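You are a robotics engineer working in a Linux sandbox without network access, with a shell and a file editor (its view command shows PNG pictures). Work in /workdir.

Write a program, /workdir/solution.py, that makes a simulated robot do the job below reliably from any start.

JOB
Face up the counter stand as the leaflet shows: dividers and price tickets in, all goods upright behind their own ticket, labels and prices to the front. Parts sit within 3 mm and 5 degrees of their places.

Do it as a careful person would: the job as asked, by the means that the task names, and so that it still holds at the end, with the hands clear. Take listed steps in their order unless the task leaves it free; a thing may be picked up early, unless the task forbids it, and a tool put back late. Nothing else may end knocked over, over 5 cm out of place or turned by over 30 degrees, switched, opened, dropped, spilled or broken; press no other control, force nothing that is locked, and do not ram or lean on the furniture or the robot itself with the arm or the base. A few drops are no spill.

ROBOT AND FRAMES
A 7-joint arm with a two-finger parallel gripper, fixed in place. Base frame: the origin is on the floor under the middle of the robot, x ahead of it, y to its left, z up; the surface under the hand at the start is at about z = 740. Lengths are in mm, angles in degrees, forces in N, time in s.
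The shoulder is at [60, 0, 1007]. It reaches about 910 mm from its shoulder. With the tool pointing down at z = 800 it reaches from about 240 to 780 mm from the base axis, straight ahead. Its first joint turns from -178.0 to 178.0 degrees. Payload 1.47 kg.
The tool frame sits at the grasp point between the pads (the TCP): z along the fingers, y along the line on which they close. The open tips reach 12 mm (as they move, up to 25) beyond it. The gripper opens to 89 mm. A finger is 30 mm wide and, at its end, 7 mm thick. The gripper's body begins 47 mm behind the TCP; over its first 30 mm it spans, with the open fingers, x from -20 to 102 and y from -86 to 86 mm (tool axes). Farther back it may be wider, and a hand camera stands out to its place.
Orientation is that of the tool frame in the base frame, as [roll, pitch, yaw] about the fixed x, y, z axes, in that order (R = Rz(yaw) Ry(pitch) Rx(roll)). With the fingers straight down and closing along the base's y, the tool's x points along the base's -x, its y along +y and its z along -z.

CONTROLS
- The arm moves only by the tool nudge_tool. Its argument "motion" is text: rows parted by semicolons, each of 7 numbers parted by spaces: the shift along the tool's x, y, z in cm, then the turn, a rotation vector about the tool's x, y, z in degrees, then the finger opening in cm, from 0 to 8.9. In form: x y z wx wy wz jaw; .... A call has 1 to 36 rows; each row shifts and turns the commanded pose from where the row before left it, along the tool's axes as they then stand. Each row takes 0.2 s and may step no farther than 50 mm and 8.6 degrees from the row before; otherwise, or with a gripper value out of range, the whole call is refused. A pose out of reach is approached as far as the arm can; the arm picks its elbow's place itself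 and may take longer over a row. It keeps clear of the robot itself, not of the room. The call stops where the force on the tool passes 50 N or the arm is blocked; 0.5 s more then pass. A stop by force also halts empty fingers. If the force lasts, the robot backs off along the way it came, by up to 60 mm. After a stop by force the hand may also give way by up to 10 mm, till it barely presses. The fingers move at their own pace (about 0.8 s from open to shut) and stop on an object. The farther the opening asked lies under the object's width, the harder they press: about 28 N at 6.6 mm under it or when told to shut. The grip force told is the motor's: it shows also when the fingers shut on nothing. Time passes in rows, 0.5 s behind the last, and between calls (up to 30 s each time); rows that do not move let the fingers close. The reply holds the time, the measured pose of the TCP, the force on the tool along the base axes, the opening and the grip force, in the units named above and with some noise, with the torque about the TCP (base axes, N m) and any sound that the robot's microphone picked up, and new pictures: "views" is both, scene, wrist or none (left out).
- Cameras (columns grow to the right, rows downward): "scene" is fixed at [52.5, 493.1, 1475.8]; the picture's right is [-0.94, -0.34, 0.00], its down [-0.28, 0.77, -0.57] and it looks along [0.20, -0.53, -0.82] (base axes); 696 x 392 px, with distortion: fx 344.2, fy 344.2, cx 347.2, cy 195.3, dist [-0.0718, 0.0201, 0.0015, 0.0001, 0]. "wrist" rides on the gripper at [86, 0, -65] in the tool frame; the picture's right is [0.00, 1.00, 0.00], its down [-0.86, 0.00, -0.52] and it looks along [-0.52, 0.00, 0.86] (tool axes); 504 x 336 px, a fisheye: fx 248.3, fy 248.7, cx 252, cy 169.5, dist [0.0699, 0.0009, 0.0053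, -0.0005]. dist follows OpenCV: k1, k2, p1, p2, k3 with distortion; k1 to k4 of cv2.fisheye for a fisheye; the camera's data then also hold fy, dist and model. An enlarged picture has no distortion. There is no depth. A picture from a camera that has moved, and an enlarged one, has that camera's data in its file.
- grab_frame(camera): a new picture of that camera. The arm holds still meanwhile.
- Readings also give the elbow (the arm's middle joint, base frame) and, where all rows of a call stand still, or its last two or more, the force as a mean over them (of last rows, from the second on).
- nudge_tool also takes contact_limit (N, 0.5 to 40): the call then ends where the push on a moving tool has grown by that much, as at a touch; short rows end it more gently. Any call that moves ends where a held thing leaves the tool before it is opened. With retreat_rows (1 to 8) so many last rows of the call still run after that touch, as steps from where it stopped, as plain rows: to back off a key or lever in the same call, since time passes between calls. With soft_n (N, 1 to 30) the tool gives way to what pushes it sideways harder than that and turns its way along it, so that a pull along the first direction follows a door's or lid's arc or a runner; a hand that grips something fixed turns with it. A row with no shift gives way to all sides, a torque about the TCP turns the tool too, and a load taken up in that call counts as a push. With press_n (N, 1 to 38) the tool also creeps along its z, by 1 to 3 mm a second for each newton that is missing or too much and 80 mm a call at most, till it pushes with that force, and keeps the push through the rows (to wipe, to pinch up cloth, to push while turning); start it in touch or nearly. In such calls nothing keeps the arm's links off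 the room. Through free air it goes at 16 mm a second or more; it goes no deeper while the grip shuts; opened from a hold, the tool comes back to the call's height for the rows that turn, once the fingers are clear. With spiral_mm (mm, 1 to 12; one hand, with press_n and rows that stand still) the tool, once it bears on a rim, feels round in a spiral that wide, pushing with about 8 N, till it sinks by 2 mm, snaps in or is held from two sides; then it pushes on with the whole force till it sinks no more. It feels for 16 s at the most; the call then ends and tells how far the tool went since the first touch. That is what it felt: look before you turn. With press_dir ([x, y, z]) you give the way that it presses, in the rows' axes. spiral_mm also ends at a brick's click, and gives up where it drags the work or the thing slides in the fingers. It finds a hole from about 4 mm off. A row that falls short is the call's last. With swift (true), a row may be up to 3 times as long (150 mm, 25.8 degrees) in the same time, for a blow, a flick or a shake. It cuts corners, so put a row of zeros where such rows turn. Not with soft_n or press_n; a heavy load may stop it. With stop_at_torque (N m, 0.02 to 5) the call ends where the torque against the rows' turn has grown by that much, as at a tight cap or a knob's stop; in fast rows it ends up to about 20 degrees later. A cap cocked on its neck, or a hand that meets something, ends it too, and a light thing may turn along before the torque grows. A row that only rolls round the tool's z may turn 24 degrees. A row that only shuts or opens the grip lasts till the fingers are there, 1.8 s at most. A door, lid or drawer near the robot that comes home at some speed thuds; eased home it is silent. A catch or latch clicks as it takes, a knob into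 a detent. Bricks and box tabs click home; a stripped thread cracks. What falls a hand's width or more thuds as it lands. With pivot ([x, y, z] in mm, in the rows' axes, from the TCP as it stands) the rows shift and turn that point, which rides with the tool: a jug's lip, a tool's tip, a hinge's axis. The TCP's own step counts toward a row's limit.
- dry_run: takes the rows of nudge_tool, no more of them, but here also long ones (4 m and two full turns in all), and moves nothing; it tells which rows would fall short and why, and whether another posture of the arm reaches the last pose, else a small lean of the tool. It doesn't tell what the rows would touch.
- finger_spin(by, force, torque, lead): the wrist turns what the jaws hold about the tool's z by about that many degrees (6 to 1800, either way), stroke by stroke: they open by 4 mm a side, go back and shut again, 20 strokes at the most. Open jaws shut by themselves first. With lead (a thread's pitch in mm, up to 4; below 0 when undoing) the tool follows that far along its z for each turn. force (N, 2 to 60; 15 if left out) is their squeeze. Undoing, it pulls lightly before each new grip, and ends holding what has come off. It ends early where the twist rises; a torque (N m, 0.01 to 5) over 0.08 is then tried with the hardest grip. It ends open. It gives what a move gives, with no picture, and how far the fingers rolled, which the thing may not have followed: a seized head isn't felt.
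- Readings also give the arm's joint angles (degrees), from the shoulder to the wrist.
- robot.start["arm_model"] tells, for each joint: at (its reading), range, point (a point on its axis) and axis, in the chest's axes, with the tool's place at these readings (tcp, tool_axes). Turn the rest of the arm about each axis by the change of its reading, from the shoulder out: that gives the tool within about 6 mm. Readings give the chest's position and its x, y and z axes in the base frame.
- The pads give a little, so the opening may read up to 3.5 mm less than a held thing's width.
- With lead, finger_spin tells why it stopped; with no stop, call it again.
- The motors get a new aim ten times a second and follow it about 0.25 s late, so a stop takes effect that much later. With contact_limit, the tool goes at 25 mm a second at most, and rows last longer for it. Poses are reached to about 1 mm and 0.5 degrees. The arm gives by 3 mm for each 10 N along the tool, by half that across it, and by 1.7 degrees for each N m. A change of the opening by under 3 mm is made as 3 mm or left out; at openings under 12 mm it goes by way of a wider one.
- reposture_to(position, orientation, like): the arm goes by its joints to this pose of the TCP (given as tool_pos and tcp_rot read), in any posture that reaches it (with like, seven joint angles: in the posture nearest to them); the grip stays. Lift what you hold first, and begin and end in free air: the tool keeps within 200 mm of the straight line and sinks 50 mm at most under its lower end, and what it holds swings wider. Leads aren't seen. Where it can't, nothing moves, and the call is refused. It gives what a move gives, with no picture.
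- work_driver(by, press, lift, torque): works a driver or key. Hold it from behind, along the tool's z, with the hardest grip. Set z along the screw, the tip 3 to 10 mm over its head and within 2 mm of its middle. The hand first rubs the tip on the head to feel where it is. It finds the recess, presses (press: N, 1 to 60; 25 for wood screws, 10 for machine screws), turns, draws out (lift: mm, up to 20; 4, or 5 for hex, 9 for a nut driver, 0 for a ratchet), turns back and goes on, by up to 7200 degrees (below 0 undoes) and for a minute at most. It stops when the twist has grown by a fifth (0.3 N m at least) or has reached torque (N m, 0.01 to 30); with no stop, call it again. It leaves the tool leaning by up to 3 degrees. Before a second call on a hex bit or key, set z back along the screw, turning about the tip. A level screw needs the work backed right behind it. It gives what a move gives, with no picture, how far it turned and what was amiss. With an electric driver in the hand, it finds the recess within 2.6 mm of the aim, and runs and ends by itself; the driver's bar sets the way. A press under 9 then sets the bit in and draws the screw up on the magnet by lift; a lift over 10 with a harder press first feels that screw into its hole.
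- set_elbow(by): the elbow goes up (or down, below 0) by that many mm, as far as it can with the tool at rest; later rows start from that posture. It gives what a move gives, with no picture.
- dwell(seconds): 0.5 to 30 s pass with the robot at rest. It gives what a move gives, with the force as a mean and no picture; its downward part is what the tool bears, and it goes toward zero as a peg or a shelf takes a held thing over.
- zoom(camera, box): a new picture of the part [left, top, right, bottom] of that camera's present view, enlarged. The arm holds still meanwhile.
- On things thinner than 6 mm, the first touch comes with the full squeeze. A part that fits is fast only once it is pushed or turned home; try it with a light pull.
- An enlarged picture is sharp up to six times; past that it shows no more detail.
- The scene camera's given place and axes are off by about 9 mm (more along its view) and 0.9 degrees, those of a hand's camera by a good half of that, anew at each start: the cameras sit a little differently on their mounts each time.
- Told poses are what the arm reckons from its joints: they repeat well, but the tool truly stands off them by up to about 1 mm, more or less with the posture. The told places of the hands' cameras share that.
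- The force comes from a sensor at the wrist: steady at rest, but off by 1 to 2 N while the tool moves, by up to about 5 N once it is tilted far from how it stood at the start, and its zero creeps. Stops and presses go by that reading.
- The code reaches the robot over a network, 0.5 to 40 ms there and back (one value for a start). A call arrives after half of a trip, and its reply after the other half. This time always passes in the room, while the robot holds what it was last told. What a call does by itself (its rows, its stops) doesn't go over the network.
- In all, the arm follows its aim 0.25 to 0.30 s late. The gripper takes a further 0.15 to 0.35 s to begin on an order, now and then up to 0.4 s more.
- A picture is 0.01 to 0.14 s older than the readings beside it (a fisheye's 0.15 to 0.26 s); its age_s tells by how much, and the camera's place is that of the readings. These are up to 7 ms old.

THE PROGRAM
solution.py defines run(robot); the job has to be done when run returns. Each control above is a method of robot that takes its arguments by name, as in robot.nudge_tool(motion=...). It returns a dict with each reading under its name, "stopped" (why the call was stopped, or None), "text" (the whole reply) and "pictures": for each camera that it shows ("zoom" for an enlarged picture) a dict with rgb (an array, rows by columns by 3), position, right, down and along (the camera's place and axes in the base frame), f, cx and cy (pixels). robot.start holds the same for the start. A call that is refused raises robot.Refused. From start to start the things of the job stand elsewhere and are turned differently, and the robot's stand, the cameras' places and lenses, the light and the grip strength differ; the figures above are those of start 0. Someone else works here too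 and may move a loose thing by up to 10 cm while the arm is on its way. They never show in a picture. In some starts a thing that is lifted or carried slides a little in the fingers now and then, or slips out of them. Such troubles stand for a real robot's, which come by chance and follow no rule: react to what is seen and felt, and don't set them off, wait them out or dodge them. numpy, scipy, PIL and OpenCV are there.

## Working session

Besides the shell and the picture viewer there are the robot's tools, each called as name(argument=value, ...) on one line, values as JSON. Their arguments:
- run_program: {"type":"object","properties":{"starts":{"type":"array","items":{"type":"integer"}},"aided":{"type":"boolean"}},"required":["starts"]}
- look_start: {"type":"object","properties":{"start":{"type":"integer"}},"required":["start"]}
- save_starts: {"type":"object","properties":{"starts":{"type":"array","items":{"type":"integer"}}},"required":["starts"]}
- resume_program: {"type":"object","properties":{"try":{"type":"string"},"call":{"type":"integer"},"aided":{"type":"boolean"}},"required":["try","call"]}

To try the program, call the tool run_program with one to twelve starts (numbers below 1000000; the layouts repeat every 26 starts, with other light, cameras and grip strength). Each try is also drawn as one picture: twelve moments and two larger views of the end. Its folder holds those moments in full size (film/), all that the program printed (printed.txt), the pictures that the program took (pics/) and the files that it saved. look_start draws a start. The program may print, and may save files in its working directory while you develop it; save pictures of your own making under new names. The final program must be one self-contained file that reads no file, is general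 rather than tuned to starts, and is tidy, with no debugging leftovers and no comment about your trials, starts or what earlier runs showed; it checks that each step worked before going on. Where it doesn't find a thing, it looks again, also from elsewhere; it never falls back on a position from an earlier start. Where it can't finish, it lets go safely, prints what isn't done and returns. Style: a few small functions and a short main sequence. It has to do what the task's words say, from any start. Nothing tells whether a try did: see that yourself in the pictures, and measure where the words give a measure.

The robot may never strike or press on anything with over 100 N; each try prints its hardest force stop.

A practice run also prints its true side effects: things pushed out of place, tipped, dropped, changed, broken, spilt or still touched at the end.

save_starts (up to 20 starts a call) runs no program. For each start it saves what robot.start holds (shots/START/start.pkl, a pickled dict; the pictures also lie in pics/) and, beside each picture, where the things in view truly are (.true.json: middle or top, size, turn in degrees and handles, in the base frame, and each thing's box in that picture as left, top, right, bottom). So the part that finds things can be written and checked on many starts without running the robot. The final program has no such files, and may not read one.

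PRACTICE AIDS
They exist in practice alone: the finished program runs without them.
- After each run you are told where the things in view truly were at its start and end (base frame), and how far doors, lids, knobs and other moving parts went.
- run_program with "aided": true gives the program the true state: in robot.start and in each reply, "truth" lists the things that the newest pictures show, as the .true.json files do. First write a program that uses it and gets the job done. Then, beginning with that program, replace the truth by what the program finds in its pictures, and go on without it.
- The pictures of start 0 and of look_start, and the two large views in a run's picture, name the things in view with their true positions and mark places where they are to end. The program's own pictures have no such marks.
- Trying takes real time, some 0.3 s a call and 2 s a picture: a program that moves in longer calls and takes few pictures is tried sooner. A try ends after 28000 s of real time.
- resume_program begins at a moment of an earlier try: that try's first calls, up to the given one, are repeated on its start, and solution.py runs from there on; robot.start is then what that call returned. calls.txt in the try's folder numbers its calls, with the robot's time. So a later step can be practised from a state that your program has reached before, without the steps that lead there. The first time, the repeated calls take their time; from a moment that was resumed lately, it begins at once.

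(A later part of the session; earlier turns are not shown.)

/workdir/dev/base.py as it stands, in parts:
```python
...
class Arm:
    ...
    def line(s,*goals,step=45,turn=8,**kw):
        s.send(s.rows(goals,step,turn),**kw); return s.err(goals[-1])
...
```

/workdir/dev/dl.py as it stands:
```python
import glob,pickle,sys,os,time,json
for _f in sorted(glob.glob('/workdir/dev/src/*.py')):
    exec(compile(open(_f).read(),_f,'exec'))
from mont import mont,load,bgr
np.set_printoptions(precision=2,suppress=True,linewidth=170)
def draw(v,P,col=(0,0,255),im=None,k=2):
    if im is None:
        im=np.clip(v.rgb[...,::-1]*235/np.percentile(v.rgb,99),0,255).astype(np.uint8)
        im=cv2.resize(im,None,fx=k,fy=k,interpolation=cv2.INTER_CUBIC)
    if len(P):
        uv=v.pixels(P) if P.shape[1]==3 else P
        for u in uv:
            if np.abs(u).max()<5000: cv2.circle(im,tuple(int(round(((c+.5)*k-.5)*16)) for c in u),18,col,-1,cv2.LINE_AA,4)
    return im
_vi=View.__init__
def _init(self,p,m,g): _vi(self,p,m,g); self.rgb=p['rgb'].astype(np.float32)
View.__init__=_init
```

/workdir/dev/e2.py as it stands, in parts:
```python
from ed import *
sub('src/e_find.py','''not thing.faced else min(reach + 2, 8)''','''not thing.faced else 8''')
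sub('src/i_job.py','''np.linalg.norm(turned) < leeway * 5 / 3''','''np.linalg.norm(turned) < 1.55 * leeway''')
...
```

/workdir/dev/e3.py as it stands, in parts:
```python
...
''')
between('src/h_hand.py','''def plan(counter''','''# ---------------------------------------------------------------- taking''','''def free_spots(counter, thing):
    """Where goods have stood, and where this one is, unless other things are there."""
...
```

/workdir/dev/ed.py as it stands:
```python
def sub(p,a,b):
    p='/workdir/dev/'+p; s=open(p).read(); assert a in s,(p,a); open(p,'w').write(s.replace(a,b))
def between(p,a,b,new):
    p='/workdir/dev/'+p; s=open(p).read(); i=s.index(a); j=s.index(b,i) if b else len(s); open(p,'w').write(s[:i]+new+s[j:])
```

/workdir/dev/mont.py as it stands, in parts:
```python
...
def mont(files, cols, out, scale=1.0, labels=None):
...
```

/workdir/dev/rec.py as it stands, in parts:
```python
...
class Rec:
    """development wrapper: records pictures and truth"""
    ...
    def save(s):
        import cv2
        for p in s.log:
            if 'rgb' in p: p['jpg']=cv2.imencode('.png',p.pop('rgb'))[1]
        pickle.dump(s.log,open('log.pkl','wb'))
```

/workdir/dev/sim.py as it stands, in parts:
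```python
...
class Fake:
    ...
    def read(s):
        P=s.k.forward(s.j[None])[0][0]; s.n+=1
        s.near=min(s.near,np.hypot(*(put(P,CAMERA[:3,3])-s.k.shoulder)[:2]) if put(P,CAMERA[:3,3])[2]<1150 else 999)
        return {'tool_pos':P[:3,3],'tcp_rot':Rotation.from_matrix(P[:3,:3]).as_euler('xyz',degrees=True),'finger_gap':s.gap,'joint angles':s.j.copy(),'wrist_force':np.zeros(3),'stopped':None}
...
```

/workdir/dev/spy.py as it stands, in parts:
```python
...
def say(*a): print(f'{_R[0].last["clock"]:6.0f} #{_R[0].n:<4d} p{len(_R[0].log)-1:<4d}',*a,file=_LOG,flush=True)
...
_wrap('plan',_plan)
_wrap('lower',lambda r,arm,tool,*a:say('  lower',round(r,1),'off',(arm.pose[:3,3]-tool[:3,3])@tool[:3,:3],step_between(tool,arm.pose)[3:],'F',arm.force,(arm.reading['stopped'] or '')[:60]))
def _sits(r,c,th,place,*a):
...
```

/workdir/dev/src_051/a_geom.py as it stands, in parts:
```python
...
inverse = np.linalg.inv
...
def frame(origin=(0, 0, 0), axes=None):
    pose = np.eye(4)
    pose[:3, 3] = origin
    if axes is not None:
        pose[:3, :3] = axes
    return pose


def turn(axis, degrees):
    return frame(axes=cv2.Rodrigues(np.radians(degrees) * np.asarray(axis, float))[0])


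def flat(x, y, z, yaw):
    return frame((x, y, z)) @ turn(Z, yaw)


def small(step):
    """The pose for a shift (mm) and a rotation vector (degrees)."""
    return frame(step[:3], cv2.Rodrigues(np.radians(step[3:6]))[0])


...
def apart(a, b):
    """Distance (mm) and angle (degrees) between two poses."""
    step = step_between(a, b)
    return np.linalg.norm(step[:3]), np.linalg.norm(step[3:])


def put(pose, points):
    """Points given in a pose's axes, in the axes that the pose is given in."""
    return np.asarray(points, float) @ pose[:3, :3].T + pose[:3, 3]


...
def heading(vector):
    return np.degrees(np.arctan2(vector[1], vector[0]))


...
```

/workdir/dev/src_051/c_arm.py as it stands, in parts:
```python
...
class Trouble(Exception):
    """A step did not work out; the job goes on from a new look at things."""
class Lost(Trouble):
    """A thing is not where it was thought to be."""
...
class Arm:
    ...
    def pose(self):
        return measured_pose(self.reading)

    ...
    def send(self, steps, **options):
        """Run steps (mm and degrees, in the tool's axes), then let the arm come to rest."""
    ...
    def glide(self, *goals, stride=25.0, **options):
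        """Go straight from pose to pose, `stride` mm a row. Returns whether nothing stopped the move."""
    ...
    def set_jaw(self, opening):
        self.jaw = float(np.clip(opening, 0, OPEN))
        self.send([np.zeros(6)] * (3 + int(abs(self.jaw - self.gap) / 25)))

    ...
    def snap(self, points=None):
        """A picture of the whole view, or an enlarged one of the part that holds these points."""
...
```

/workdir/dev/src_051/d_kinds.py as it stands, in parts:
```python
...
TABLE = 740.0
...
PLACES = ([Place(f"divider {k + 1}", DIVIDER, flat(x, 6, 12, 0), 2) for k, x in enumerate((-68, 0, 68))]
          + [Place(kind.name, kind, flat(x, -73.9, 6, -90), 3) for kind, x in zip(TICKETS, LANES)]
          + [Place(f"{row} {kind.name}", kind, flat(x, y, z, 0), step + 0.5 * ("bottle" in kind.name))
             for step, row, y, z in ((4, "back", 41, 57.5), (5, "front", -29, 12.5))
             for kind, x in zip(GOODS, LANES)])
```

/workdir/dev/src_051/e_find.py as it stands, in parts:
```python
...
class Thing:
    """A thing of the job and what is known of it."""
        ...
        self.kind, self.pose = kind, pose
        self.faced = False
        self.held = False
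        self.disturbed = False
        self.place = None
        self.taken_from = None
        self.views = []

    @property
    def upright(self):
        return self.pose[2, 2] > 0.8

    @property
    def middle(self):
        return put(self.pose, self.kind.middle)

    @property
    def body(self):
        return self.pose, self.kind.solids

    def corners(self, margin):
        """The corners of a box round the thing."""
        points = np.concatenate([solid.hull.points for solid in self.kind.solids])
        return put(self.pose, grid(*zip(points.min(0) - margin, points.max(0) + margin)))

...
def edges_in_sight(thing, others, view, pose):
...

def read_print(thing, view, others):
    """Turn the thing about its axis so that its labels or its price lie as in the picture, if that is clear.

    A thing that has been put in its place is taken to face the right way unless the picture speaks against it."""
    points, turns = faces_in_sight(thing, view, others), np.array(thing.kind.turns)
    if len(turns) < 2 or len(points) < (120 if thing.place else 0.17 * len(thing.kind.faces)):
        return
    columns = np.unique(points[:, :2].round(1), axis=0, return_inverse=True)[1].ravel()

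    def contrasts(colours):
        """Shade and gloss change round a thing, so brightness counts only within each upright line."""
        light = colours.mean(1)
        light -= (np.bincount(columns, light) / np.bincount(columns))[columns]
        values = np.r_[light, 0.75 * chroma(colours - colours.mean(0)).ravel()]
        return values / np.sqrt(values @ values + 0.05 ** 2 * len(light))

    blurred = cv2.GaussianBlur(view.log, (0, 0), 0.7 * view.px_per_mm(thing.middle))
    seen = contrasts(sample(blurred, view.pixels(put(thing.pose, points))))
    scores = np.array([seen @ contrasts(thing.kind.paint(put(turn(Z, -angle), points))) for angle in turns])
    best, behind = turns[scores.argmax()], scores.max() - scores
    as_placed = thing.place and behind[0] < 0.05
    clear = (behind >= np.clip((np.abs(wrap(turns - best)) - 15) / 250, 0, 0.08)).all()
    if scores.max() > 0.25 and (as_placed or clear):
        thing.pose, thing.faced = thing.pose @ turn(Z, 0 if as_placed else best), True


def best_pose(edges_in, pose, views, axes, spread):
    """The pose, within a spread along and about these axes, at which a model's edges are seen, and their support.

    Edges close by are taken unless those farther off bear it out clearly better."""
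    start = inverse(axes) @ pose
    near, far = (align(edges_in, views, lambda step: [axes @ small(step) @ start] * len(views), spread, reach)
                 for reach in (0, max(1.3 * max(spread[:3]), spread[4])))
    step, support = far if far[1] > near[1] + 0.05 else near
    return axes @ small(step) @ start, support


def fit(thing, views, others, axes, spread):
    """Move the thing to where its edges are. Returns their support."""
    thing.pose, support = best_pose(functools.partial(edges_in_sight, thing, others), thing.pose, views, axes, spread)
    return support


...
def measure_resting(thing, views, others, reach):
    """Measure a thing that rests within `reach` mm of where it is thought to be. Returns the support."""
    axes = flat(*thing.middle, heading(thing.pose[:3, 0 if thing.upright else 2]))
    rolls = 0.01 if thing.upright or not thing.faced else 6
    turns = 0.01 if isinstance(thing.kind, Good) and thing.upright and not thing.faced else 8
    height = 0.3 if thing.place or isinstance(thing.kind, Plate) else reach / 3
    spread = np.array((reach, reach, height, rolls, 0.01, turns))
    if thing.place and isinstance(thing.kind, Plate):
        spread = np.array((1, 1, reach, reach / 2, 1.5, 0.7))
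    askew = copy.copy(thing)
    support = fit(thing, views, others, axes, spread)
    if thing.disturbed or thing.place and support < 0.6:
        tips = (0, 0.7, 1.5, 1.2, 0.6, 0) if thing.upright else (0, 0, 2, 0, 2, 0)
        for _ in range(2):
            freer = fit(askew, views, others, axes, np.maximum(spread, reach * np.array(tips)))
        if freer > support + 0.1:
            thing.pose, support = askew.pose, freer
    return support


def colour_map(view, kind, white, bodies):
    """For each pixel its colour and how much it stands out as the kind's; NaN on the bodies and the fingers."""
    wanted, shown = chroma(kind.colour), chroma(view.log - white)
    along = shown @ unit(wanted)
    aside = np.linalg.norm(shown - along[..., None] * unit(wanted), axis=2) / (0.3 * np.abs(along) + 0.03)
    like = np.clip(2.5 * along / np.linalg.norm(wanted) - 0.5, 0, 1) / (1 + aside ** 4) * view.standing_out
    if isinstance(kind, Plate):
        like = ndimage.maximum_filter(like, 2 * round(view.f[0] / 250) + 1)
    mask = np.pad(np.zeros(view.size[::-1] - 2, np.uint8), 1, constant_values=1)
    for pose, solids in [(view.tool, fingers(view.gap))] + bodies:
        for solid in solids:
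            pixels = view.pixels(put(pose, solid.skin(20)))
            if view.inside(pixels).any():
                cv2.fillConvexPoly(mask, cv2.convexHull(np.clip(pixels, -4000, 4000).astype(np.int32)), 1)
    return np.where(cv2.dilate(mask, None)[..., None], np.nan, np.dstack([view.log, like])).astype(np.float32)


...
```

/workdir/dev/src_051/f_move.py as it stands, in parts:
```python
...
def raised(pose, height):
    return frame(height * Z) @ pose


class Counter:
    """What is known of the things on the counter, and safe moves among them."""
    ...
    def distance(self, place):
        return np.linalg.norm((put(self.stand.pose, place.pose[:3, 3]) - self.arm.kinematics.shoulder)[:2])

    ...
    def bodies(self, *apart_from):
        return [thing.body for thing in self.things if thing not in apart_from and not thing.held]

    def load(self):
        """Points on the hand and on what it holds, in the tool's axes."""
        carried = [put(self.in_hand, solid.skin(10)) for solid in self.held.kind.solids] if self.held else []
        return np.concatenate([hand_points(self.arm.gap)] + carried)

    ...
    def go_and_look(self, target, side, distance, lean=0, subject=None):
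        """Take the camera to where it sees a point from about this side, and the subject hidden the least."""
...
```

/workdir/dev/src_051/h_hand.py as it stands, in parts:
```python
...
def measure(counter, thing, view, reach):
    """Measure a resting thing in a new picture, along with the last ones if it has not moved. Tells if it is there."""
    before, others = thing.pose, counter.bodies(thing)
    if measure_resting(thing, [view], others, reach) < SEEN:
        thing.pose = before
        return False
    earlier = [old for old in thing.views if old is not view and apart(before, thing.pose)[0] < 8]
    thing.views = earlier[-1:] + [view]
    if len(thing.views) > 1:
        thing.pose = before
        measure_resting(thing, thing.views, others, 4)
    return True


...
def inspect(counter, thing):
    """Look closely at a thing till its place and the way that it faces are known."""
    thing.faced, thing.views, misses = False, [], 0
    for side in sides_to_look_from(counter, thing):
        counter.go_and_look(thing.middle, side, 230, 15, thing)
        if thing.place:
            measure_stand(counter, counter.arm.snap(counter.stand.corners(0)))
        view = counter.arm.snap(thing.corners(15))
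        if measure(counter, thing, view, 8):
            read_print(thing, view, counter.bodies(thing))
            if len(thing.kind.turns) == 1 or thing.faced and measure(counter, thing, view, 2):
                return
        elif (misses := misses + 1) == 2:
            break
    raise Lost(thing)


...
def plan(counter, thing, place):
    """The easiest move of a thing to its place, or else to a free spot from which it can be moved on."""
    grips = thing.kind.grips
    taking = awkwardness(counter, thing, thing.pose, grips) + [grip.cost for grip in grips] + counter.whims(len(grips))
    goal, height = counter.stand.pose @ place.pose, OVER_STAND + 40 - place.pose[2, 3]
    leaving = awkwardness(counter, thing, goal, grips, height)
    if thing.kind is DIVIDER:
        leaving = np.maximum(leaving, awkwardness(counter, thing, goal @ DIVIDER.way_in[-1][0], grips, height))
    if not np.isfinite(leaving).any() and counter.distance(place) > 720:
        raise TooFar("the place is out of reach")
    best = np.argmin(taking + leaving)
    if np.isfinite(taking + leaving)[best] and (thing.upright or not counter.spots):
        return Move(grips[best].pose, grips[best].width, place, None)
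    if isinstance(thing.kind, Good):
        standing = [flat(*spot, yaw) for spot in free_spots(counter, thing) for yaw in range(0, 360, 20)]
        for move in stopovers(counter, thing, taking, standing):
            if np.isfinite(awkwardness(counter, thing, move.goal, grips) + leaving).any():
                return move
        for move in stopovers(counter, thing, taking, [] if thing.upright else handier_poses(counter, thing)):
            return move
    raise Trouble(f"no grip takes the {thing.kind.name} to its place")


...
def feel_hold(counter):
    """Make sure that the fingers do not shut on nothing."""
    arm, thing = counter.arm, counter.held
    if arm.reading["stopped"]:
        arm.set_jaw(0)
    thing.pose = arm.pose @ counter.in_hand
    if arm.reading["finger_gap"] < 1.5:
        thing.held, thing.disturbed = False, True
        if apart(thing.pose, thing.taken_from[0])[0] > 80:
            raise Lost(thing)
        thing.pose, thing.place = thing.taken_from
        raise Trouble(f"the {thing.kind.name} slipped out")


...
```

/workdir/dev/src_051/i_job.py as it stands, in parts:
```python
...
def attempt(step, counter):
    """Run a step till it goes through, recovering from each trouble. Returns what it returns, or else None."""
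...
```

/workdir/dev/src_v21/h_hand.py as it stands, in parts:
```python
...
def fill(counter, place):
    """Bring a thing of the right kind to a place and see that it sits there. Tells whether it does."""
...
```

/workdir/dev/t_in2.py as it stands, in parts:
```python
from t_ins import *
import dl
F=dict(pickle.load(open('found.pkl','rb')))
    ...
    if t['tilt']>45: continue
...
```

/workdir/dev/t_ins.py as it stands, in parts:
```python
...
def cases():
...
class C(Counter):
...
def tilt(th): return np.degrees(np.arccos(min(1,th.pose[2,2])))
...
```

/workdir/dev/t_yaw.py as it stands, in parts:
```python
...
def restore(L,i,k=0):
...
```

```bash
cd /workdir/dev; cat > t_rp.py <<'EOF'
from t_yaw import *
import dl,inspect as I
src=open('src/e_find.py').read(); a=src.index('def read_print'); b=src.index('def best_pose')
G=dict(globals()); exec(src[a:b].replace("    best, behind =","    SC.append((scores.max(),len(points)/len(thing.kind.faces)))\n    best, behind ="),G); G['SC']=SC=[]
for s in map(int,sys.argv[2:]):
    L=load(int(sys.argv[1]),s); line=[]
    for i in range(len(L)):
        if 'calls' in L[i] and L[i]['calls'][0]['name']=='measure':
            c,name,args,kw=restore(L,i); th=args[0]
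            if isinstance(th.kind,Plate) and th.kind.price and not th.faced:
                th.pose=[x for x in L[i]['fits'] if x[0]==th.kind.name][0][1]; SC.clear(); G['read_print'](th,args[1],c.bodies(th))
                line.append(f"{i}{th.kind.name[:2]}{'P' if th.place else ''}:"+(f"{SC[0][0]:.2f}/{SC[0][1]:.2f}" if SC else '-'))
    print(s,' '.join(line))
EOF
export OMP_NUM_THREADS=1 OPENBLAS_NUM_THREADS=1; time python t_rp.py 51 260 261 262 263 264 265 266 267 268 269 270 271
```

```text
260 38so:-0.00/0.50 39so:0.43/0.50 46soP:0.56/0.50 47vi:-0.00/0.50 48vi:0.49/0.50 55viP:0.56/0.50 56su:-0.00/0.50 57su:0.39/0.50 64suP:0.49/0.50 65sa:-0.00/0.50 66sa:0.59/0.50 73saP:0.58/0.50
261 38so:0.00/0.50 39so:0.43/0.50 46soP:0.53/0.50 47vi:-0.00/0.50 48vi:0.53/0.50 57viP:0.53/0.50 58su:0.41/0.50 65suP:0.49/0.50 66sa:0.59/0.50 73saP:0.59/0.50
262 48sa:0.56/0.50 55saP:0.63/0.50 56su:0.45/0.50 63suP:0.49/0.50 64vi:0.00/0.50 65vi:0.56/0.50 72vi:0.26/0.50 73vi:0.18/0.50 74vi:0.00/0.50 75vi:0.00/0.50 76vi:0.00/0.50 80vi:-0.00/0.50 81vi:0.40/0.50 82vi:0.37/0.50 84vi:0.36/0.50 86vi:0.30/0.50 87vi:0.31/0.50 88vi:0.28/0.50 89vi:0.28/0.50 90vi:0.28/0.50 91vi:0.27/0.50 92vi:0.28/0.50 93vi:0.28/0.50 94vi:0.35/0.50 95vi:0.26/0.50 96so:0.52/0.50 103soP:0.57/0.50 104vi:0.29/0.50 105vi:0.29/0.50 106vi:0.29/0.50 107vi:0.29/0.50 108vi:0.29/0.50 109vi:0.23/0.50 110vi:0.44/0.50 111vi:0.25/0.50 112vi:0.29/0.50 113vi:0.32/0.50 114vi:0.29/0.50 115vi:0.36/0.50 116vi:0.24/0.50 117vi:0.45/0.50 118vi:0.49/0.50 119vi:0.22/0.50 120vi:0.40/0.50 121vi:0.40/0.50 222vi:0.20/0.50 223vi:0.00/0.50 224vi:0.19/0.50 225vi:0.43/0.50 226vi:0.37/0.50 227vi:0.36/0.50 228vi:0.36/0.50 229vi:0.36/0.50 230vi:0.24/0.50 231vi:0.12/0.50 232vi:-0.00/0.50 233vi:0.20/0.50 237vi:0.00/0.50 238vi:0.00/0.50 239vi:0.00/0.50 240vi:0.46/0.50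 241vi:0.51/0.50 242vi:0.51/0.50 243vi:0.51/0.50 244vi:0.50/0.50 245vi:0.52/0.50 246vi:0.51/0.50 247vi:0.52/0.50 248vi:0.51/0.50 249vi:0.51/0.50 250vi:0.50/0.50 251vi:0.51/0.50 252vi:0.51/0.50 253vi:0.51/0.50 254vi:0.50/0.50 255vi:0.34/0.50 256vi:0.31/0.50 257vi:0.51/0.50 258vi:0.49/0.50 259vi:0.49/0.50 260vi:0.51/0.50 261vi:0.49/0.50 262vi:0.49/0.50 265vi:0.49/0.50 266vi:0.32/0.50 267vi:0.33/0.50 268vi:0.32/0.50 269vi:0.33/0.50 270vi:0.53/0.50 271vi:0.53/0.50 272vi:0.53/0.50 273vi:0.53/0.50 274vi:0.51/0.50 275vi:0.51/0.50 276vi:0.32/0.50 277vi:0.32/0.50 278vi:0.50/0.50 279vi:0.30/0.50 280vi:0.30/0.50 281vi:0.32/0.50 282vi:0.32/0.50 283vi:0.32/0.50 284vi:0.32/0.50 285vi:0.32/0.50 286vi:0.32/0.50 287vi:0.52/0.50 288vi:0.54/0.50 289vi:0.54/0.50 290vi:0.33/0.50 291vi:0.54/0.50 292vi:0.50/0.50 293vi:-0.00/0.50 294vi:0.00/0.50 295vi:0.00/0.50
263 38so:0.51/0.50 45so:0.00/0.50 46so:0.00/0.50 47so:0.28/0.50 48so:0.33/0.50 50so:0.45/0.50 52so:0.17/0.50 53so:0.42/0.50 54so:0.59/0.50 59so:0.29/0.50 62so:0.23/0.50 63so:-0.00/0.50 64so:0.00/0.50 65so:0.35/0.50 66so:0.00/0.49 70so:0.45/0.50 71so:0.40/0.50 72so:0.41/0.50 78so:0.38/0.50 79so:0.00/0.50 80so:0.07/0.50 81so:-0.00/0.50 85so:0.29/0.50 86so:0.19/0.50 87so:0.00/0.50 88so:0.28/0.50 92so:0.31/0.50 98so:- 99so:-0.00/0.50 100so:- 101so:0.07/0.50 102so:0.17/0.50 103so:0.00/0.50 104so:0.10/0.50 105so:0.40/0.50 111so:-0.00/0.50 112so:0.00/0.50 113so:-0.00/0.50 114so:0.00/0.50 115so:0.37/0.50 116so:0.47/0.50 117so:-0.00/0.50 118so:-0.00/0.50 119vi:-0.00/0.50 120vi:0.53/0.50 127viP:0.54/0.50 128su:0.00/0.50 129su:0.43/0.50 136suP:0.44/0.50 137sa:0.00/0.50 138sa:0.60/0.50 145saP:0.60/0.50 149so:0.15/0.50 150so:0.18/0.50 151so:0.30/0.50 152so:0.36/0.50 154so:0.47/0.50 156so:0.35/0.50 158so:0.00/0.50 159so:-0.00/0.50 160so:0.26/0.50 162so:0.11/0.49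 163so:0.71/0.50 169so:0.46/0.50 170so:0.38/0.50 172so:0.29/0.50 174so:0.23/0.50 175so:0.00/0.50 176so:0.22/0.50 180so:-0.00/0.50 181so:0.15/0.50 182so:0.11/0.47 183so:0.49/0.40 184so:0.33/0.50 186so:-0.00/0.47 187so:0.13/0.48 191so:0.00/0.50 192so:0.05/0.50 193so:-0.00/0.50 194so:-0.00/0.50 195so:-0.00/0.36 196so:0.00/0.50 197so:0.00/0.50 198so:0.37/0.50 199so:0.65/0.50 201so:0.49/0.50 203so:0.40/0.50 205so:0.60/0.50 207so:0.00/0.42 208so:-0.00/0.44 209so:0.35/0.46 305so:0.47/0.50 306so:0.42/0.50 307so:0.42/0.50 308so:0.62/0.50 309so:0.63/0.50 310so:0.62/0.50 311so:0.54/0.50 312so:0.42/0.50 313so:0.43/0.50 314so:0.40/0.50 315so:-0.00/0.50 316so:0.00/0.50 317so:0.50/0.50 318so:0.00/0.50 319so:0.00/0.50 320so:0.34/0.50 321so:0.42/0.50 322so:-0.00/0.45 323so:0.17/0.36 324so:0.58/0.50 325so:0.66/0.50 326so:0.65/0.50 327so:0.13/0.48 328so:0.00/0.48 329so:0.51/0.49 334so:0.27/0.50 337so:0.00/0.50 338so:0.05/0.50 339so:0.01/0.50 340so:-0.00/0.50 341so:0.00/0.50 342so:0.00/0.50 343so:-0.00/0.50 344so:0.46/0.50 345so:-0.00/0.50 346so:-0.00/0.50 350so:0.06/0.47 351so:-0.00/0.48 352so:0.02/0.49 353so:0.00/0.50 354so:0.00/0.50 358so:-0.00/0.50 359so:0.18/0.50 360so:-0.00/0.50 361so:-0.00/0.50 362so:-0.00/0.50 363so:0.19/0.50 369so:0.00/0.50 370so:0.12/0.50 371so:0.31/0.50 372so:0.00/0.50 378so:0.17/0.50 379so:0.04/0.50 380so:-0.00/0.50 381so:0.09/0.50 382so:0.24/0.50 386so:0.27/0.50 387so:0.36/0.50 388so:0.44/0.50 389so:0.42/0.50 390so:0.39/0.50 391so:0.38/0.50 392so:0.42/0.50 393so:0.36/0.50 394so:0.42/0.50 395so:0.27/0.50 396so:0.32/0.50 402so:0.00/0.50 403so:0.00/0.50 404so:0.25/0.50 405so:0.00/0.50 409so:0.23/0.50 410so:0.38/0.50 416so:0.08/0.50 417so:0.04/0.50 418so:0.00/0.50 419so:-0.00/0.50 423so:0.18/0.50 424so:0.00/0.50 425so:0.20/0.50 426so:0.07/0.50 427so:-0.00/0.50 428so:0.00/0.50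 429so:0.32/0.50 430so:0.27/0.50 436so:-0.00/0.50 437so:0.13/0.50 438so:0.00/0.50 439so:-0.00/0.50 440so:-0.00/0.50 444so:0.27/0.50 445so:0.27/0.50 446so:0.22/0.50 447so:-0.00/0.50 448so:0.41/0.49 449so:0.03/0.50 455so:0.04/0.50 456so:-0.00/0.50 457so:-0.00/0.50 458so:0.37/0.50
264 38so:0.00/0.50 39so:0.44/0.50 46soP:0.56/0.50 47vi:-0.00/0.50 48vi:0.51/0.50 55viP:0.56/0.50 56su:0.00/0.50 57su:0.41/0.50 64suP:0.49/0.50 65sa:0.59/0.50 72saP:0.61/0.50
265 38so:0.45/0.50 45soP:0.60/0.50 46vi:-0.00/0.50 47vi:0.53/0.50 54viP:0.55/0.50 55su:0.00/0.50 56su:0.45/0.50 63suP:0.48/0.50 64sa:-0.00/0.50 65sa:0.61/0.50 72saP:0.55/0.50
266 38sa:0.58/0.50 45saP:0.61/0.50 46su:0.45/0.50 53suP:0.49/0.50 54vi:0.00/0.50 55vi:0.55/0.50 62viP:0.55/0.50 63so:0.00/0.50 64so:0.54/0.50 71soP:0.62/0.50
267 38sa:0.00/0.50 39sa:0.60/0.50 46saP:0.59/0.50 47su:-0.00/0.50 48su:0.39/0.50 55suP:0.45/0.50 56so:0.00/0.50 57so:0.54/0.50 64soP:0.56/0.50 65vi:0.00/0.50 66vi:0.53/0.50 73viP:0.54/0.50
268 38so:-0.00/0.50 39so:0.46/0.50 46soP:0.55/0.50 47vi:0.52/0.50 54viP:0.56/0.50 55su:0.00/0.50 56su:0.44/0.50 65suP:0.47/0.50 66sa:0.58/0.50 73saP:0.40/0.50
269 38sa:-0.00/0.50 39sa:0.59/0.50 46saP:0.58/0.50 47so:0.00/0.50 48so:0.52/0.50 55soP:0.54/0.50 56su:-0.00/0.50 57su:0.47/0.50 64suP:0.47/0.50 65vi:0.53/0.50 72viP:0.37/0.50
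270 43so:0.00/0.50 44so:0.51/0.50 47so:0.53/0.50 54soP:0.56/0.50 55vi:0.49/0.50 62viP:0.56/0.50 63su:-0.00/0.50 64su:0.41/0.50 71suP:0.45/0.50 72sa:0.00/0.50 73sa:0.61/0.50 80saP:0.61/0.50
271 38so:-0.00/0.50 39so:0.38/0.50 52so:0.53/0.50 59soP:0.57/0.50 60vi:-0.00/0.50 61vi:0.52/0.50 68viP:0.54/0.50 69su:-0.00/0.50 70su:0.41/0.50 77suP:0.46/0.50 78sa:0.61/0.50 87saP:0.59/0.50
real	0m15.671s
user	0m14.877s
sys	0m0.760s
```

```bash
cd /workdir/dev; cat > e1.py <<'EOF'
from ed import *
between('src/e_find.py','    askew = copy.copy(thing)\n    support = fit(','def colour_map','''    loose = isinstance(thing.kind, Plate) and not thing.place
    leans = [frame(15 * Z) @ turn(Y, lean) @ frame(-15 * Z) for lean in ((0, -11, 11) if loose else (0,))]
    starts = [thing.pose @ lean for lean in leans]
    support = fit(thing, views, others, axes, spread)
    if thing.disturbed or thing.place and support < 0.6:
        tips = (0, 0.7, 1.5, 1.2, 0.6, 0) if thing.upright else (0, 0, 2, 0, 2, 0)
        askew, needed = copy.copy(thing), support + 0.1
        for askew.pose in starts:
            for _ in range(2):
                freer = fit(askew, views, others, axes, np.maximum(spread, reach * np.array(tips)))
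            if freer > needed and (not loose or askew.corners(0)[:, 2].min() > TABLE - 4):
                thing.pose, support, needed = askew.pose, freer, freer + 0.02
    return support


''')
sub('src/h_hand.py','''    earlier = [old for old in thing.views if old is not view and apart(before, thing.pose)[0] < 8]
''','''    unmoved = apart(before, thing.pose)[0] < (16 if thing.unsure else 8)
    earlier = [old for old in thing.views if old is not view and unmoved]
''')
sub('src/e_find.py','''    @property
    def middle(self):''','''    @property
    def unsure(self):
        """Whether it is a plate that may have come to stand at any height and lean, which takes two views to tell."""
        return self.disturbed and isinstance(self.kind, Plate) and not self.place

    @property
    def middle(self):''')
sub('src/e_find.py','''    loose = isinstance(thing.kind, Plate) and not thing.place
    leans = [frame(15 * Z) @ turn(Y, lean) @ frame(-15 * Z) for lean in ((0, -11, 11) if loose else (0,))]
    starts = [thing.pose @ lean for lean in leans]
''','''    starts = [thing.pose @ frame(15 * Z) @ turn(Y, lean) @ frame(-15 * Z)
              for lean in ((0, -11, 11) if thing.unsure else [0])]
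''')
sub('src/e_find.py','(not loose or askew.corners(0)[:, 2].min() > TABLE - 4)','not (thing.unsure and askew.corners(0)[:, 2].min() < TABLE - 4)')
EOF
python e1.py; export OMP_NUM_THREADS=1 OPENBLAS_NUM_THREADS=1; time python t_in2.py
```

```text
260/52  vineg z764 t 0 d 2.1 t 0 > + d 6.2 t10 | +Fd 1.9 t 0 | +Fd 1.7 t 0 | +Fd 1.6 t 0 | 4s
260/52  vineg z764 t 0 d 2.1 t 0 > +Fd 1.8 t 0 | +Fd 1.9 t 0 | +Fd 1.6 t 0 | +Fd 1.7 t 0 | 5s
260/76  salt  z759 t 0 d 6.2 t 0 > + d 2.9 t11 | + d 2.9 t 9 | + d 1.8 t 1 | +Fd 1.9 t 1 | 3s
260/76  salt  z759 t 0 d 6.2 t 0 > +Fd 2.0 t 1 | +Fd 2.3 t 1 | +Fd 2.3 t 1 | +Fd 2.1 t 1 | 5s
261/18  divid z787 t 0 d 1.3 t 0 > + d 0.8 t 0 | + d 1.3 t 3 | + d 1.4 t 3 | + d 1.5 t 3 | 3s
261/18  divid z787 t 0 d 1.3 t 0 > + d 5.6 t 2 | + d 1.2 t 3 | + d 1.2 t 3 | + d 1.3 t 3 | 3s
261/40  soy s z764 t12 d 0.0 t 0 > + d 1.3 t15 | +Fd 0.8 t15 | +Fd 1.0 t15 | +Fd 1.4 t15 | 5s
261/40  soy s z764 t12 d 0.0 t 0 > +Fd 5.7 t12 | +Fd 0.8 t10 | +Fd 0.6 t10 | +Fd 0.8 t10 | 5s
261/64  sugar z759 t 0 d 6.4 t 0 > + d 4.3 t 9 | + d 3.7 t 9 | + d 1.6 t 6 | +Fd 1.5 t 6 | 3s
261/64  sugar z759 t 0 d 6.4 t 0 > +Fd 2.5 t 1 | +Fd 1.3 t 5 | +Fd 1.2 t 5 | +Fd 1.5 t 5 | 5s
265/18  divid z787 t 0 d 1.5 t 0 > + d 0.5 t 0 | + d 1.3 t 3 | + d 1.3 t 3 | + d 1.3 t 3 | 3s
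265/18  divid z787 t 0 d 1.5 t 0 > + d 5.9 t 2 | + d 0.7 t 1 | + d 0.8 t 1 | + d 0.9 t 1 | 3s
266/18  divid z787 t 0 d 1.5 t 0 > + d 0.6 t 0 | + d 0.8 t 0 | + d 1.4 t 1 | + d 1.4 t 1 | 3s
266/18  divid z787 t 0 d 1.5 t 0 > + d 1.2 t 0 | + d 0.8 t 0 | + d 0.5 t 0 | + d 0.8 t 0 | 3s
266/41  soy s z764 t 0 d 1.4 t 0 > + d 2.9 t 3 | + d 2.4 t 3 | + d 0.2 t 3 | +Fd 0.4 t 3 | 3s
266/41  soy s z764 t 0 d 1.4 t 0 > +Fd 0.8 t 0 | +Fd 1.1 t 0 | +Fd 1.2 t 0 | +Fd 1.1 t 0 | 5s
266/53  vineg z778 t 7 d16.3 t 0 > + d 7.2 t 7 | + d 1.5 t 8 | + d 1.8 t 8 | +Fd 0.8 t 7 | 3s
266/53  vineg z778 t 7 d16.3 t 0 > + d13.9 t13 | + d 4.1 t21 | + d 1.1 t 7 | + d 1.0 t 7 | 2s
266/65  sugar z775 t 0 d12.6 t 0 > + d 1.3 t 6 | +Fd 1.2 t 1 | +Fd 1.1 t 1 | +Fd 0.8 t 1 | 5s
266/65  sugar z775 t 0 d12.6 t 0 > +Fd 3.4 t 0 | +Fd 2.9 t 0 | +Fd 0.8 t 0 | +Fd 0.6 t 0 | 5s
266/77  salt  z763 t 0 d 1.2 t 0 > + d 2.5 t 0 | +Fd 2.0 t 2 | +Fd 1.7 t 2 | +Fd 0.7 t 1 | 4s
266/77  salt  z763 t 0 d 1.2 t 0 > +Fd 4.6 t 3 | +Fd 4.4 t 3 | +Fd 1.5 t 1 | +Fd 0.9 t 1 | 4s
267/18  divid z787 t 0 d 2.4 t 0 > + d 2.0 t 0 | + d 2.1 t 2 | + d 2.2 t 2 | + d 2.5 t 1 | 3s
267/18  divid z787 t 0 d 2.4 t 0 > + d 3.4 t 2 | + d 3.3 t 2 | + d 2.0 t 2 | + d 2.0 t 2 | 3s
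267/29  divid z787 t 0 d 3.2 t 0 > + d 2.6 t 1 | + d 2.7 t 1 | + d 2.8 t 1 | + d 2.7 t 1 | 3s
267/29  divid z787 t 0 d 3.2 t 0 > + d 1.6 t 7 | + d 1.6 t 7 | + d 1.4 t 7 | + d 1.6 t 4 | 3s
267/41  soy s z775 t 0 d12.6 t 0 > + d 3.6 t 1 | + d 3.4 t 1 | + d 3.4 t 1 | + d 3.3 t 1 | 2s
267/41  soy s z775 t 0 d12.6 t 0 > + d 3.3 t11 | + d 3.2 t11 | + d 1.8 t 0 | + d 1.9 t 0 | 2s
262     vineg z764 t12 d 4.9 t 0 > + d 5.3 t 0 | + d 5.1 t 0 | + d 7.5 t10 | + d 4.2 t 3 | 2s
262     vineg z764 t12 d 4.9 t 0 > + d 3.8 t 7 | +Fd 2.1 t 9 | +Fd 1.1 t12 | +Fd 1.1 t12 | 5s
262     vineg z764 t12 d 0.0 t 0 > + d 5.7 t 0 | + d 5.2 t 0 | +Fd 0.8 t14 | +Fd 0.8 t13 | 4s
262     vineg z764 t12 d 0.0 t 0 > + d 3.6 t 8 | +Fd 2.0 t 9 | +Fd 1.1 t12 | +Fd 1.0 t12 | 5s
real	2m6.044s
user	2m5.121s
sys	0m0.604s
```

```bash
cd /workdir/dev; cat > t_in3.py <<'EOF'
from t_ins import *
ims=[];lab=[]
for tag,kind,W,V,t,known,white in cases():
    if tag!='262': continue
    c=C(known); th=Thing(kind,flat(t['centre'][0],t['centre'][1],745,t['yaw']-90)); th.disturbed=True
    for v in V:
        measure(c,th,v,8)
        E=edges_in_sight(th,c.bodies(th),v,th.pose); ims.append(draw(v,put(th.pose,E[:,:3]),k=1)); lab.append(f'{tilt(th):.0f}')
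mont(ims,2,'a.png',1,lab)
EOF
python t_in3.py
```

```text
(no output)
```

View /workdir/dev/a.png

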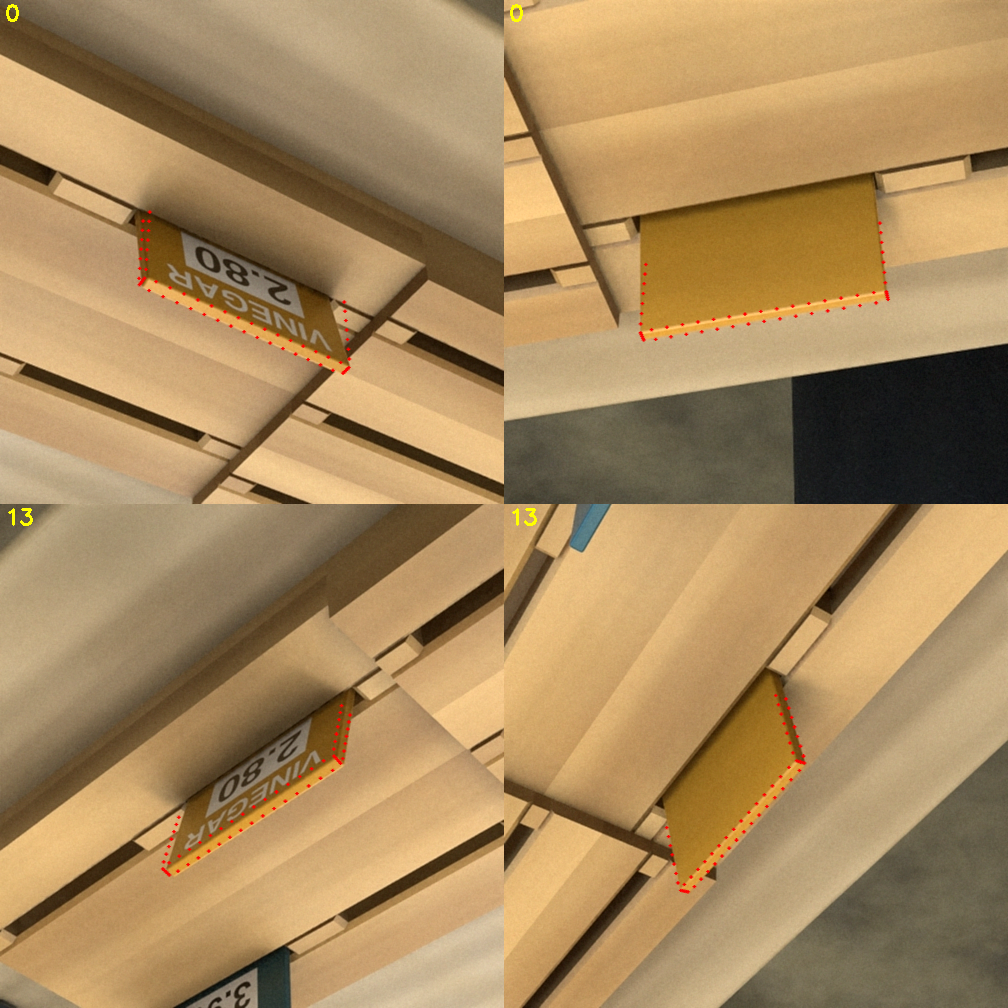

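```bash
cd /workdir/dev; cat > p1.py <<'EOF'
def measure_resting(thing, views, others, reach):
    axes = flat(*thing.middle, heading(thing.pose[:3, 0 if thing.upright else 2]))
    spread = np.array((reach, reach, 0.3, 0.01, 0.01, 8))
    askew = copy.copy(thing)
    support = fit(thing, views, others, axes, spread); S=[f'{support:.2f}']
    tips = (0, 0.7, 1.5, 1.2, 0.6, 0)
    for _ in range(2):
        freer = fit(askew, views, others, axes, np.maximum(spread, reach * np.array(tips)))
    S.append(f'{freer:.2f}')
    if freer > support + 0.1:
        thing.pose, support = askew.pose, freer
    if len(views)>1:
        top = frame(thing.kind.solids[0].hull.points[:,2].max() * Z); base=thing.pose; needed=support+0.03
        for lean in (-12,-6,6,12):
            askew.pose = base @ top @ turn(Y, lean) @ inverse(top)
            freer = fit(askew, views, others, axes, (1.5,1.5,3,2,3,2)); S.append(f'{freer:.2f}')
            if freer>needed: thing.pose, support, needed = askew.pose, freer, freer
        if VERB: print('   ',S,round(np.degrees(np.arccos(thing.pose[2,2]))))
    return support
VERB=0
EOF
sed -i 's/^if len(sys.argv)>1.*/if len(sys.argv)>1: exec(open(sys.argv[1]).read(),dl.__dict__)/' t_in2.py; export OMP_NUM_THREADS=1 OPENBLAS_NUM_THREADS=1; time python t_in2.py p1.py
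```

```text
260/52  vineg z764 t 0 d 2.1 t 0 > + d 1.9 t 0 | +Fd 2.2 t 3 | +Fd 1.7 t 1 | +Fd 2.0 t 2 | 3s
260/52  vineg z764 t 0 d 2.1 t 0 > +Fd 1.8 t 0 | +Fd 2.1 t 2 | +Fd 1.9 t 2 | +Fd 2.6 t 4 | 3s
260/76  salt  z759 t 0 d 6.2 t 0 > + d 8.2 t 0 | +Fd 2.5 t 2 | +Fd 2.2 t 1 | +Fd 2.4 t 3 | 3s
260/76  salt  z759 t 0 d 6.2 t 0 > +Fd 2.8 t 2 | +Fd 2.4 t 1 | +Fd 2.5 t 2 | +Fd 2.6 t 4 | 3s
261/18  divid z787 t 0 d 1.3 t 0 > + d 0.8 t 0 | + d 0.4 t 1 | + d 0.4 t 1 | + d 0.4 t 1 | 2s
261/18  divid z787 t 0 d 1.3 t 0 > + d 5.6 t 2 | + d 0.4 t 1 | + d 0.4 t 1 | + d 0.4 t 1 | 2s
261/40  soy s z764 t12 d 0.0 t 0 > + d 4.4 t 0 | +Fd 0.3 t12 | +Fd 1.2 t 9 | +Fd 1.1 t 9 | 3s
261/40  soy s z764 t12 d 0.0 t 0 > +Fd 5.3 t 4 | +Fd 0.5 t13 | +Fd 0.6 t13 | +Fd 1.8 t16 | 3s
261/64  sugar z759 t 0 d 6.4 t 0 > + d 1.4 t 2 | +Fd 1.8 t 7 | +Fd 1.0 t 1 | +Fd 1.9 t 3 | 3s
261/64  sugar z759 t 0 d 6.4 t 0 > +Fd 2.5 t 1 | +Fd 1.6 t 6 | +Fd 1.1 t 0 | +Fd 1.8 t 3 | 3s
265/18  divid z787 t 0 d 1.5 t 0 > + d 0.5 t 0 | + d 0.8 t 1 | + d 0.9 t 1 | + d 0.9 t 1 | 2s
265/18  divid z787 t 0 d 1.5 t 0 > + d 5.9 t 2 | + d 0.7 t 1 | + d 0.8 t 1 | + d 0.9 t 1 | 2s
266/18  divid z787 t 0 d 1.5 t 0 > + d 0.6 t 0 | + d 0.8 t 0 | + d 1.4 t 1 | + d 1.4 t 1 | 2s
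266/18  divid z787 t 0 d 1.5 t 0 > + d 1.2 t 0 | + d 0.8 t 0 | + d 3.0 t 5 | + d 1.5 t 1 | 2s
266/41  soy s z764 t 0 d 1.4 t 0 > + d 2.9 t 3 | +Fd 1.1 t 0 | +Fd 0.9 t 0 | +Fd 1.4 t 1 | 3s
266/41  soy s z764 t 0 d 1.4 t 0 > +Fd 0.8 t 0 | +Fd 1.7 t 3 | +Fd 1.9 t 3 | +Fd 1.9 t 3 | 4s
266/53  vineg z778 t 7 d16.3 t 0 > + d 7.2 t 7 | + d 1.5 t 8 | + d 2.2 t 7 | + d 2.3 t 7 | 2s
266/53  vineg z778 t 7 d16.3 t 0 > + d 2.7 t 7 | + d 1.1 t 5 | + d 1.1 t 5 | + d 0.8 t 7 | 2s
266/65  sugar z775 t 0 d12.6 t 0 > + d 1.3 t 6 | +Fd 0.4 t 1 | +Fd 0.9 t 1 | +Fd 0.7 t 1 | 4s
266/65  sugar z775 t 0 d12.6 t 0 > +Fd 3.4 t 0 | +Fd 3.1 t 1 | +Fd 0.8 t 0 | +Fd 0.6 t 0 | 4s
266/77  salt  z763 t 0 d 1.2 t 0 > + d 2.5 t 0 | +Fd 2.0 t 2 | +Fd 1.0 t 1 | +Fd 0.8 t 1 | 3s
266/77  salt  z763 t 0 d 1.2 t 0 > +Fd 4.6 t 3 | +Fd 1.7 t 0 | +Fd 1.3 t 1 | +Fd 0.7 t 1 | 3s
267/18  divid z787 t 0 d 2.4 t 0 > + d 2.0 t 0 | + d 0.8 t 5 | + d 2.1 t 1 | + d 2.1 t 1 | 2s
267/18  divid z787 t 0 d 2.4 t 0 > + d 3.4 t 2 | + d 1.8 t 2 | + d 3.2 t 4 | + d 2.2 t 1 | 2s
267/29  divid z787 t 0 d 3.2 t 0 > + d 2.6 t 1 | + d 2.7 t 1 | + d 2.8 t 1 | + d 2.7 t 1 | 2s
267/29  divid z787 t 0 d 3.2 t 0 > + d 1.6 t 7 | + d 1.6 t 7 | + d 1.4 t 7 | + d 1.6 t 4 | 2s
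267/41  soy s z775 t 0 d12.6 t 0 > + d 3.6 t 1 | + d 3.4 t 1 | + d 3.4 t 1 | + d 3.3 t 1 | 1s
267/41  soy s z775 t 0 d12.6 t 0 > + d 2.7 t 2 | + d 2.0 t 1 | + d 1.8 t 1 | + d 1.9 t 1 | 1s
262     vineg z764 t12 d 4.9 t 0 > + d 5.3 t 0 | + d 1.5 t11 | +Fd 1.3 t11 | +Fd 1.2 t12 | 3s
262     vineg z764 t12 d 4.9 t 0 > + d 3.8 t 7 | +Fd 2.1 t 9 | +Fd 1.1 t12 | +Fd 1.1 t12 | 3s
262     vineg z764 t12 d 0.0 t 0 > + d 5.7 t 0 | + d 1.6 t11 | +Fd 0.7 t16 | +Fd 0.8 t15 | 3s
262     vineg z764 t12 d 0.0 t 0 > + d 3.6 t 8 | +Fd 2.0 t 9 | +Fd 1.1 t12 | +Fd 1.0 t12 | 3s
real	1m32.013s
user	1m31.305s
sys	0m0.556s
```

```bash
cd /workdir/dev; cat > e1.py <<'EOF'
from ed import *
between('src/e_find.py','    starts = [thing.pose @ frame(15','def colour_map','''    askew = copy.copy(thing)
    support = fit(thing, views, others, axes, spread)
    if thing.disturbed or thing.place and support < 0.6:
        tips = (0, 0.7, 1.5, 1.2, 0.6, 0) if thing.upright else (0, 0, 2, 0, 2, 0)
        for _ in range(2):
            freer = fit(askew, views, others, axes, np.maximum(spread, reach * np.array(tips)))
        if freer > support + 0.1 and not (thing.unsure and askew.corners(0)[:, 2].min() < TABLE - 4):
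            thing.pose, support = askew.pose, freer
    return fit_lean(thing, views, others, axes, support) if thing.unsure and len(views) > 1 else support


''')
sub('src/e_find.py','def measure_resting(','''def fit_lean(thing, views, others, axes, support):
    """Lean a plate about its top edge if that gives its edges more support. Returns the support."""
    top, leaning = frame(thing.kind.solids[0].hull.max_bound * Z), copy.copy(thing)
    for pose in [thing.pose @ top @ turn(Y, lean) @ inverse(top) for lean in (-12, -6, 6, 12)]:
        leaning.pose = pose
        other = fit(leaning, views, others, axes, (1.5, 1.5, 3, 2, 3, 2))
        if other > support + 0.03:
            thing.pose, support = leaning.pose, other
    return support


def measure_resting(''')
sub('src/h_hand.py','''        if measure(counter, thing, view, 8):
            read_print(thing, view, counter.bodies(thing))
            if len(thing.kind.turns) == 1 or thing.faced and measure(counter, thing, view, 2):
                return
''','''        if measure(counter, thing, view, 8):
            if thing.unsure and len(thing.views) < 2:
                continue
            for seen in thing.views if thing.unsure else [view]:
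                read_print(thing, seen, counter.bodies(thing))
            if len(thing.kind.turns) == 1 or thing.faced and measure(counter, thing, view, 2):
                return
''')
sub('src/h_hand.py','''        if apart(thing.pose, thing.taken_from[0])[0] > 80:
''','''        shift = (thing.pose - thing.taken_from[0])[:3, 3]
        if np.linalg.norm(shift[:2]) > 40 or shift[2] > 80 and isinstance(thing.kind, Good):
''')
sub('src/h_hand.py','''    raise Trouble(f"no grip takes the {thing.kind.name} to its place")''','''    raise Lost(thing) if thing.unsure else Trouble(f"no grip takes the {thing.kind.name} to its place")''')
sub('src/c_arm.py','''    @property
    def force(self):
        return np.array(self.reading["wrist_force"])

''','')
sub('spy.py',"arm.force","np.array(arm.reading['wrist_force'])")
EOF
python e1.py; grep -n "disturbed" src/*.py
cat > xe.py <<'EOF'
# injection: plates are dropped from over their slot, or a little aside
_travel=Counter.travel; _seen=set(); _rng=[None]; _keep=[]
def _dropping(c,goal):
    th=c.held; arm=c.arm
    if _rng[0] is None and th: _rng[0]=np.random.default_rng(int(abs(c.stand.pose[0,3])*1000))
    if th and id(th) not in _seen and not th.disturbed:
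        rng=_rng[0]; _seen.add(id(th)); _keep.append(th)
        if rng.random()<0.75:
            low=th.corners(0)[:,2].min()-TABLE; g=raised(arm.pose,max(rng.uniform(50,175)-low,1))
            g=frame(rng.normal(0,0.6,3))@g@small(np.r_[0,0,0,rng.normal(0,0.7,3)])
            arm.glide(g,stride=12); arm.set_jaw(arm.gap+4); arm.send([np.zeros(6)]*3); arm.set_jaw(0)
            say('!! DROP',th.kind.name); raise Trouble('dropped '+th.kind.name)
    _travel(c,goal)
Counter.travel=_dropping
def run(robot):
    counter=Counter(robot); attempt(survey,counter); undone=[p for p in PLACES if isinstance(p.kind,Plate)]
    undone=[p for p in sorted(undone, key=lambda place: (place.rank, -counter.distance(place))) if not fill(counter,p)]
    print('undone',[p.name for p in undone]); counter.go_and_look(counter.stand.middle,heading(-counter.stand.pose[:3,1]),330); counter.arm.snap()
_run=run
def run(robot):
    robot=Rec(robot); _R[0]=robot
    try: _run(robot)
    except Exception: print(traceback.format_exc()[-700:])
    robot.save()
EOF
sh mk.sh xe
```

```text
src/e_find.py:14:        self.disturbed = False
src/e_find.py:26:        return self.disturbed and isinstance(self.kind, Plate) and not self.place
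src/e_find.py:154:    if thing.disturbed or thing.place and support < 0.6:
src/h_hand.py:217:        thing.held, thing.disturbed = False, True
src/h_hand.py:279:    counter.held.disturbed = True
src/i_job.py:66:            thing.disturbed = True
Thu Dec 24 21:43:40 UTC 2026
```

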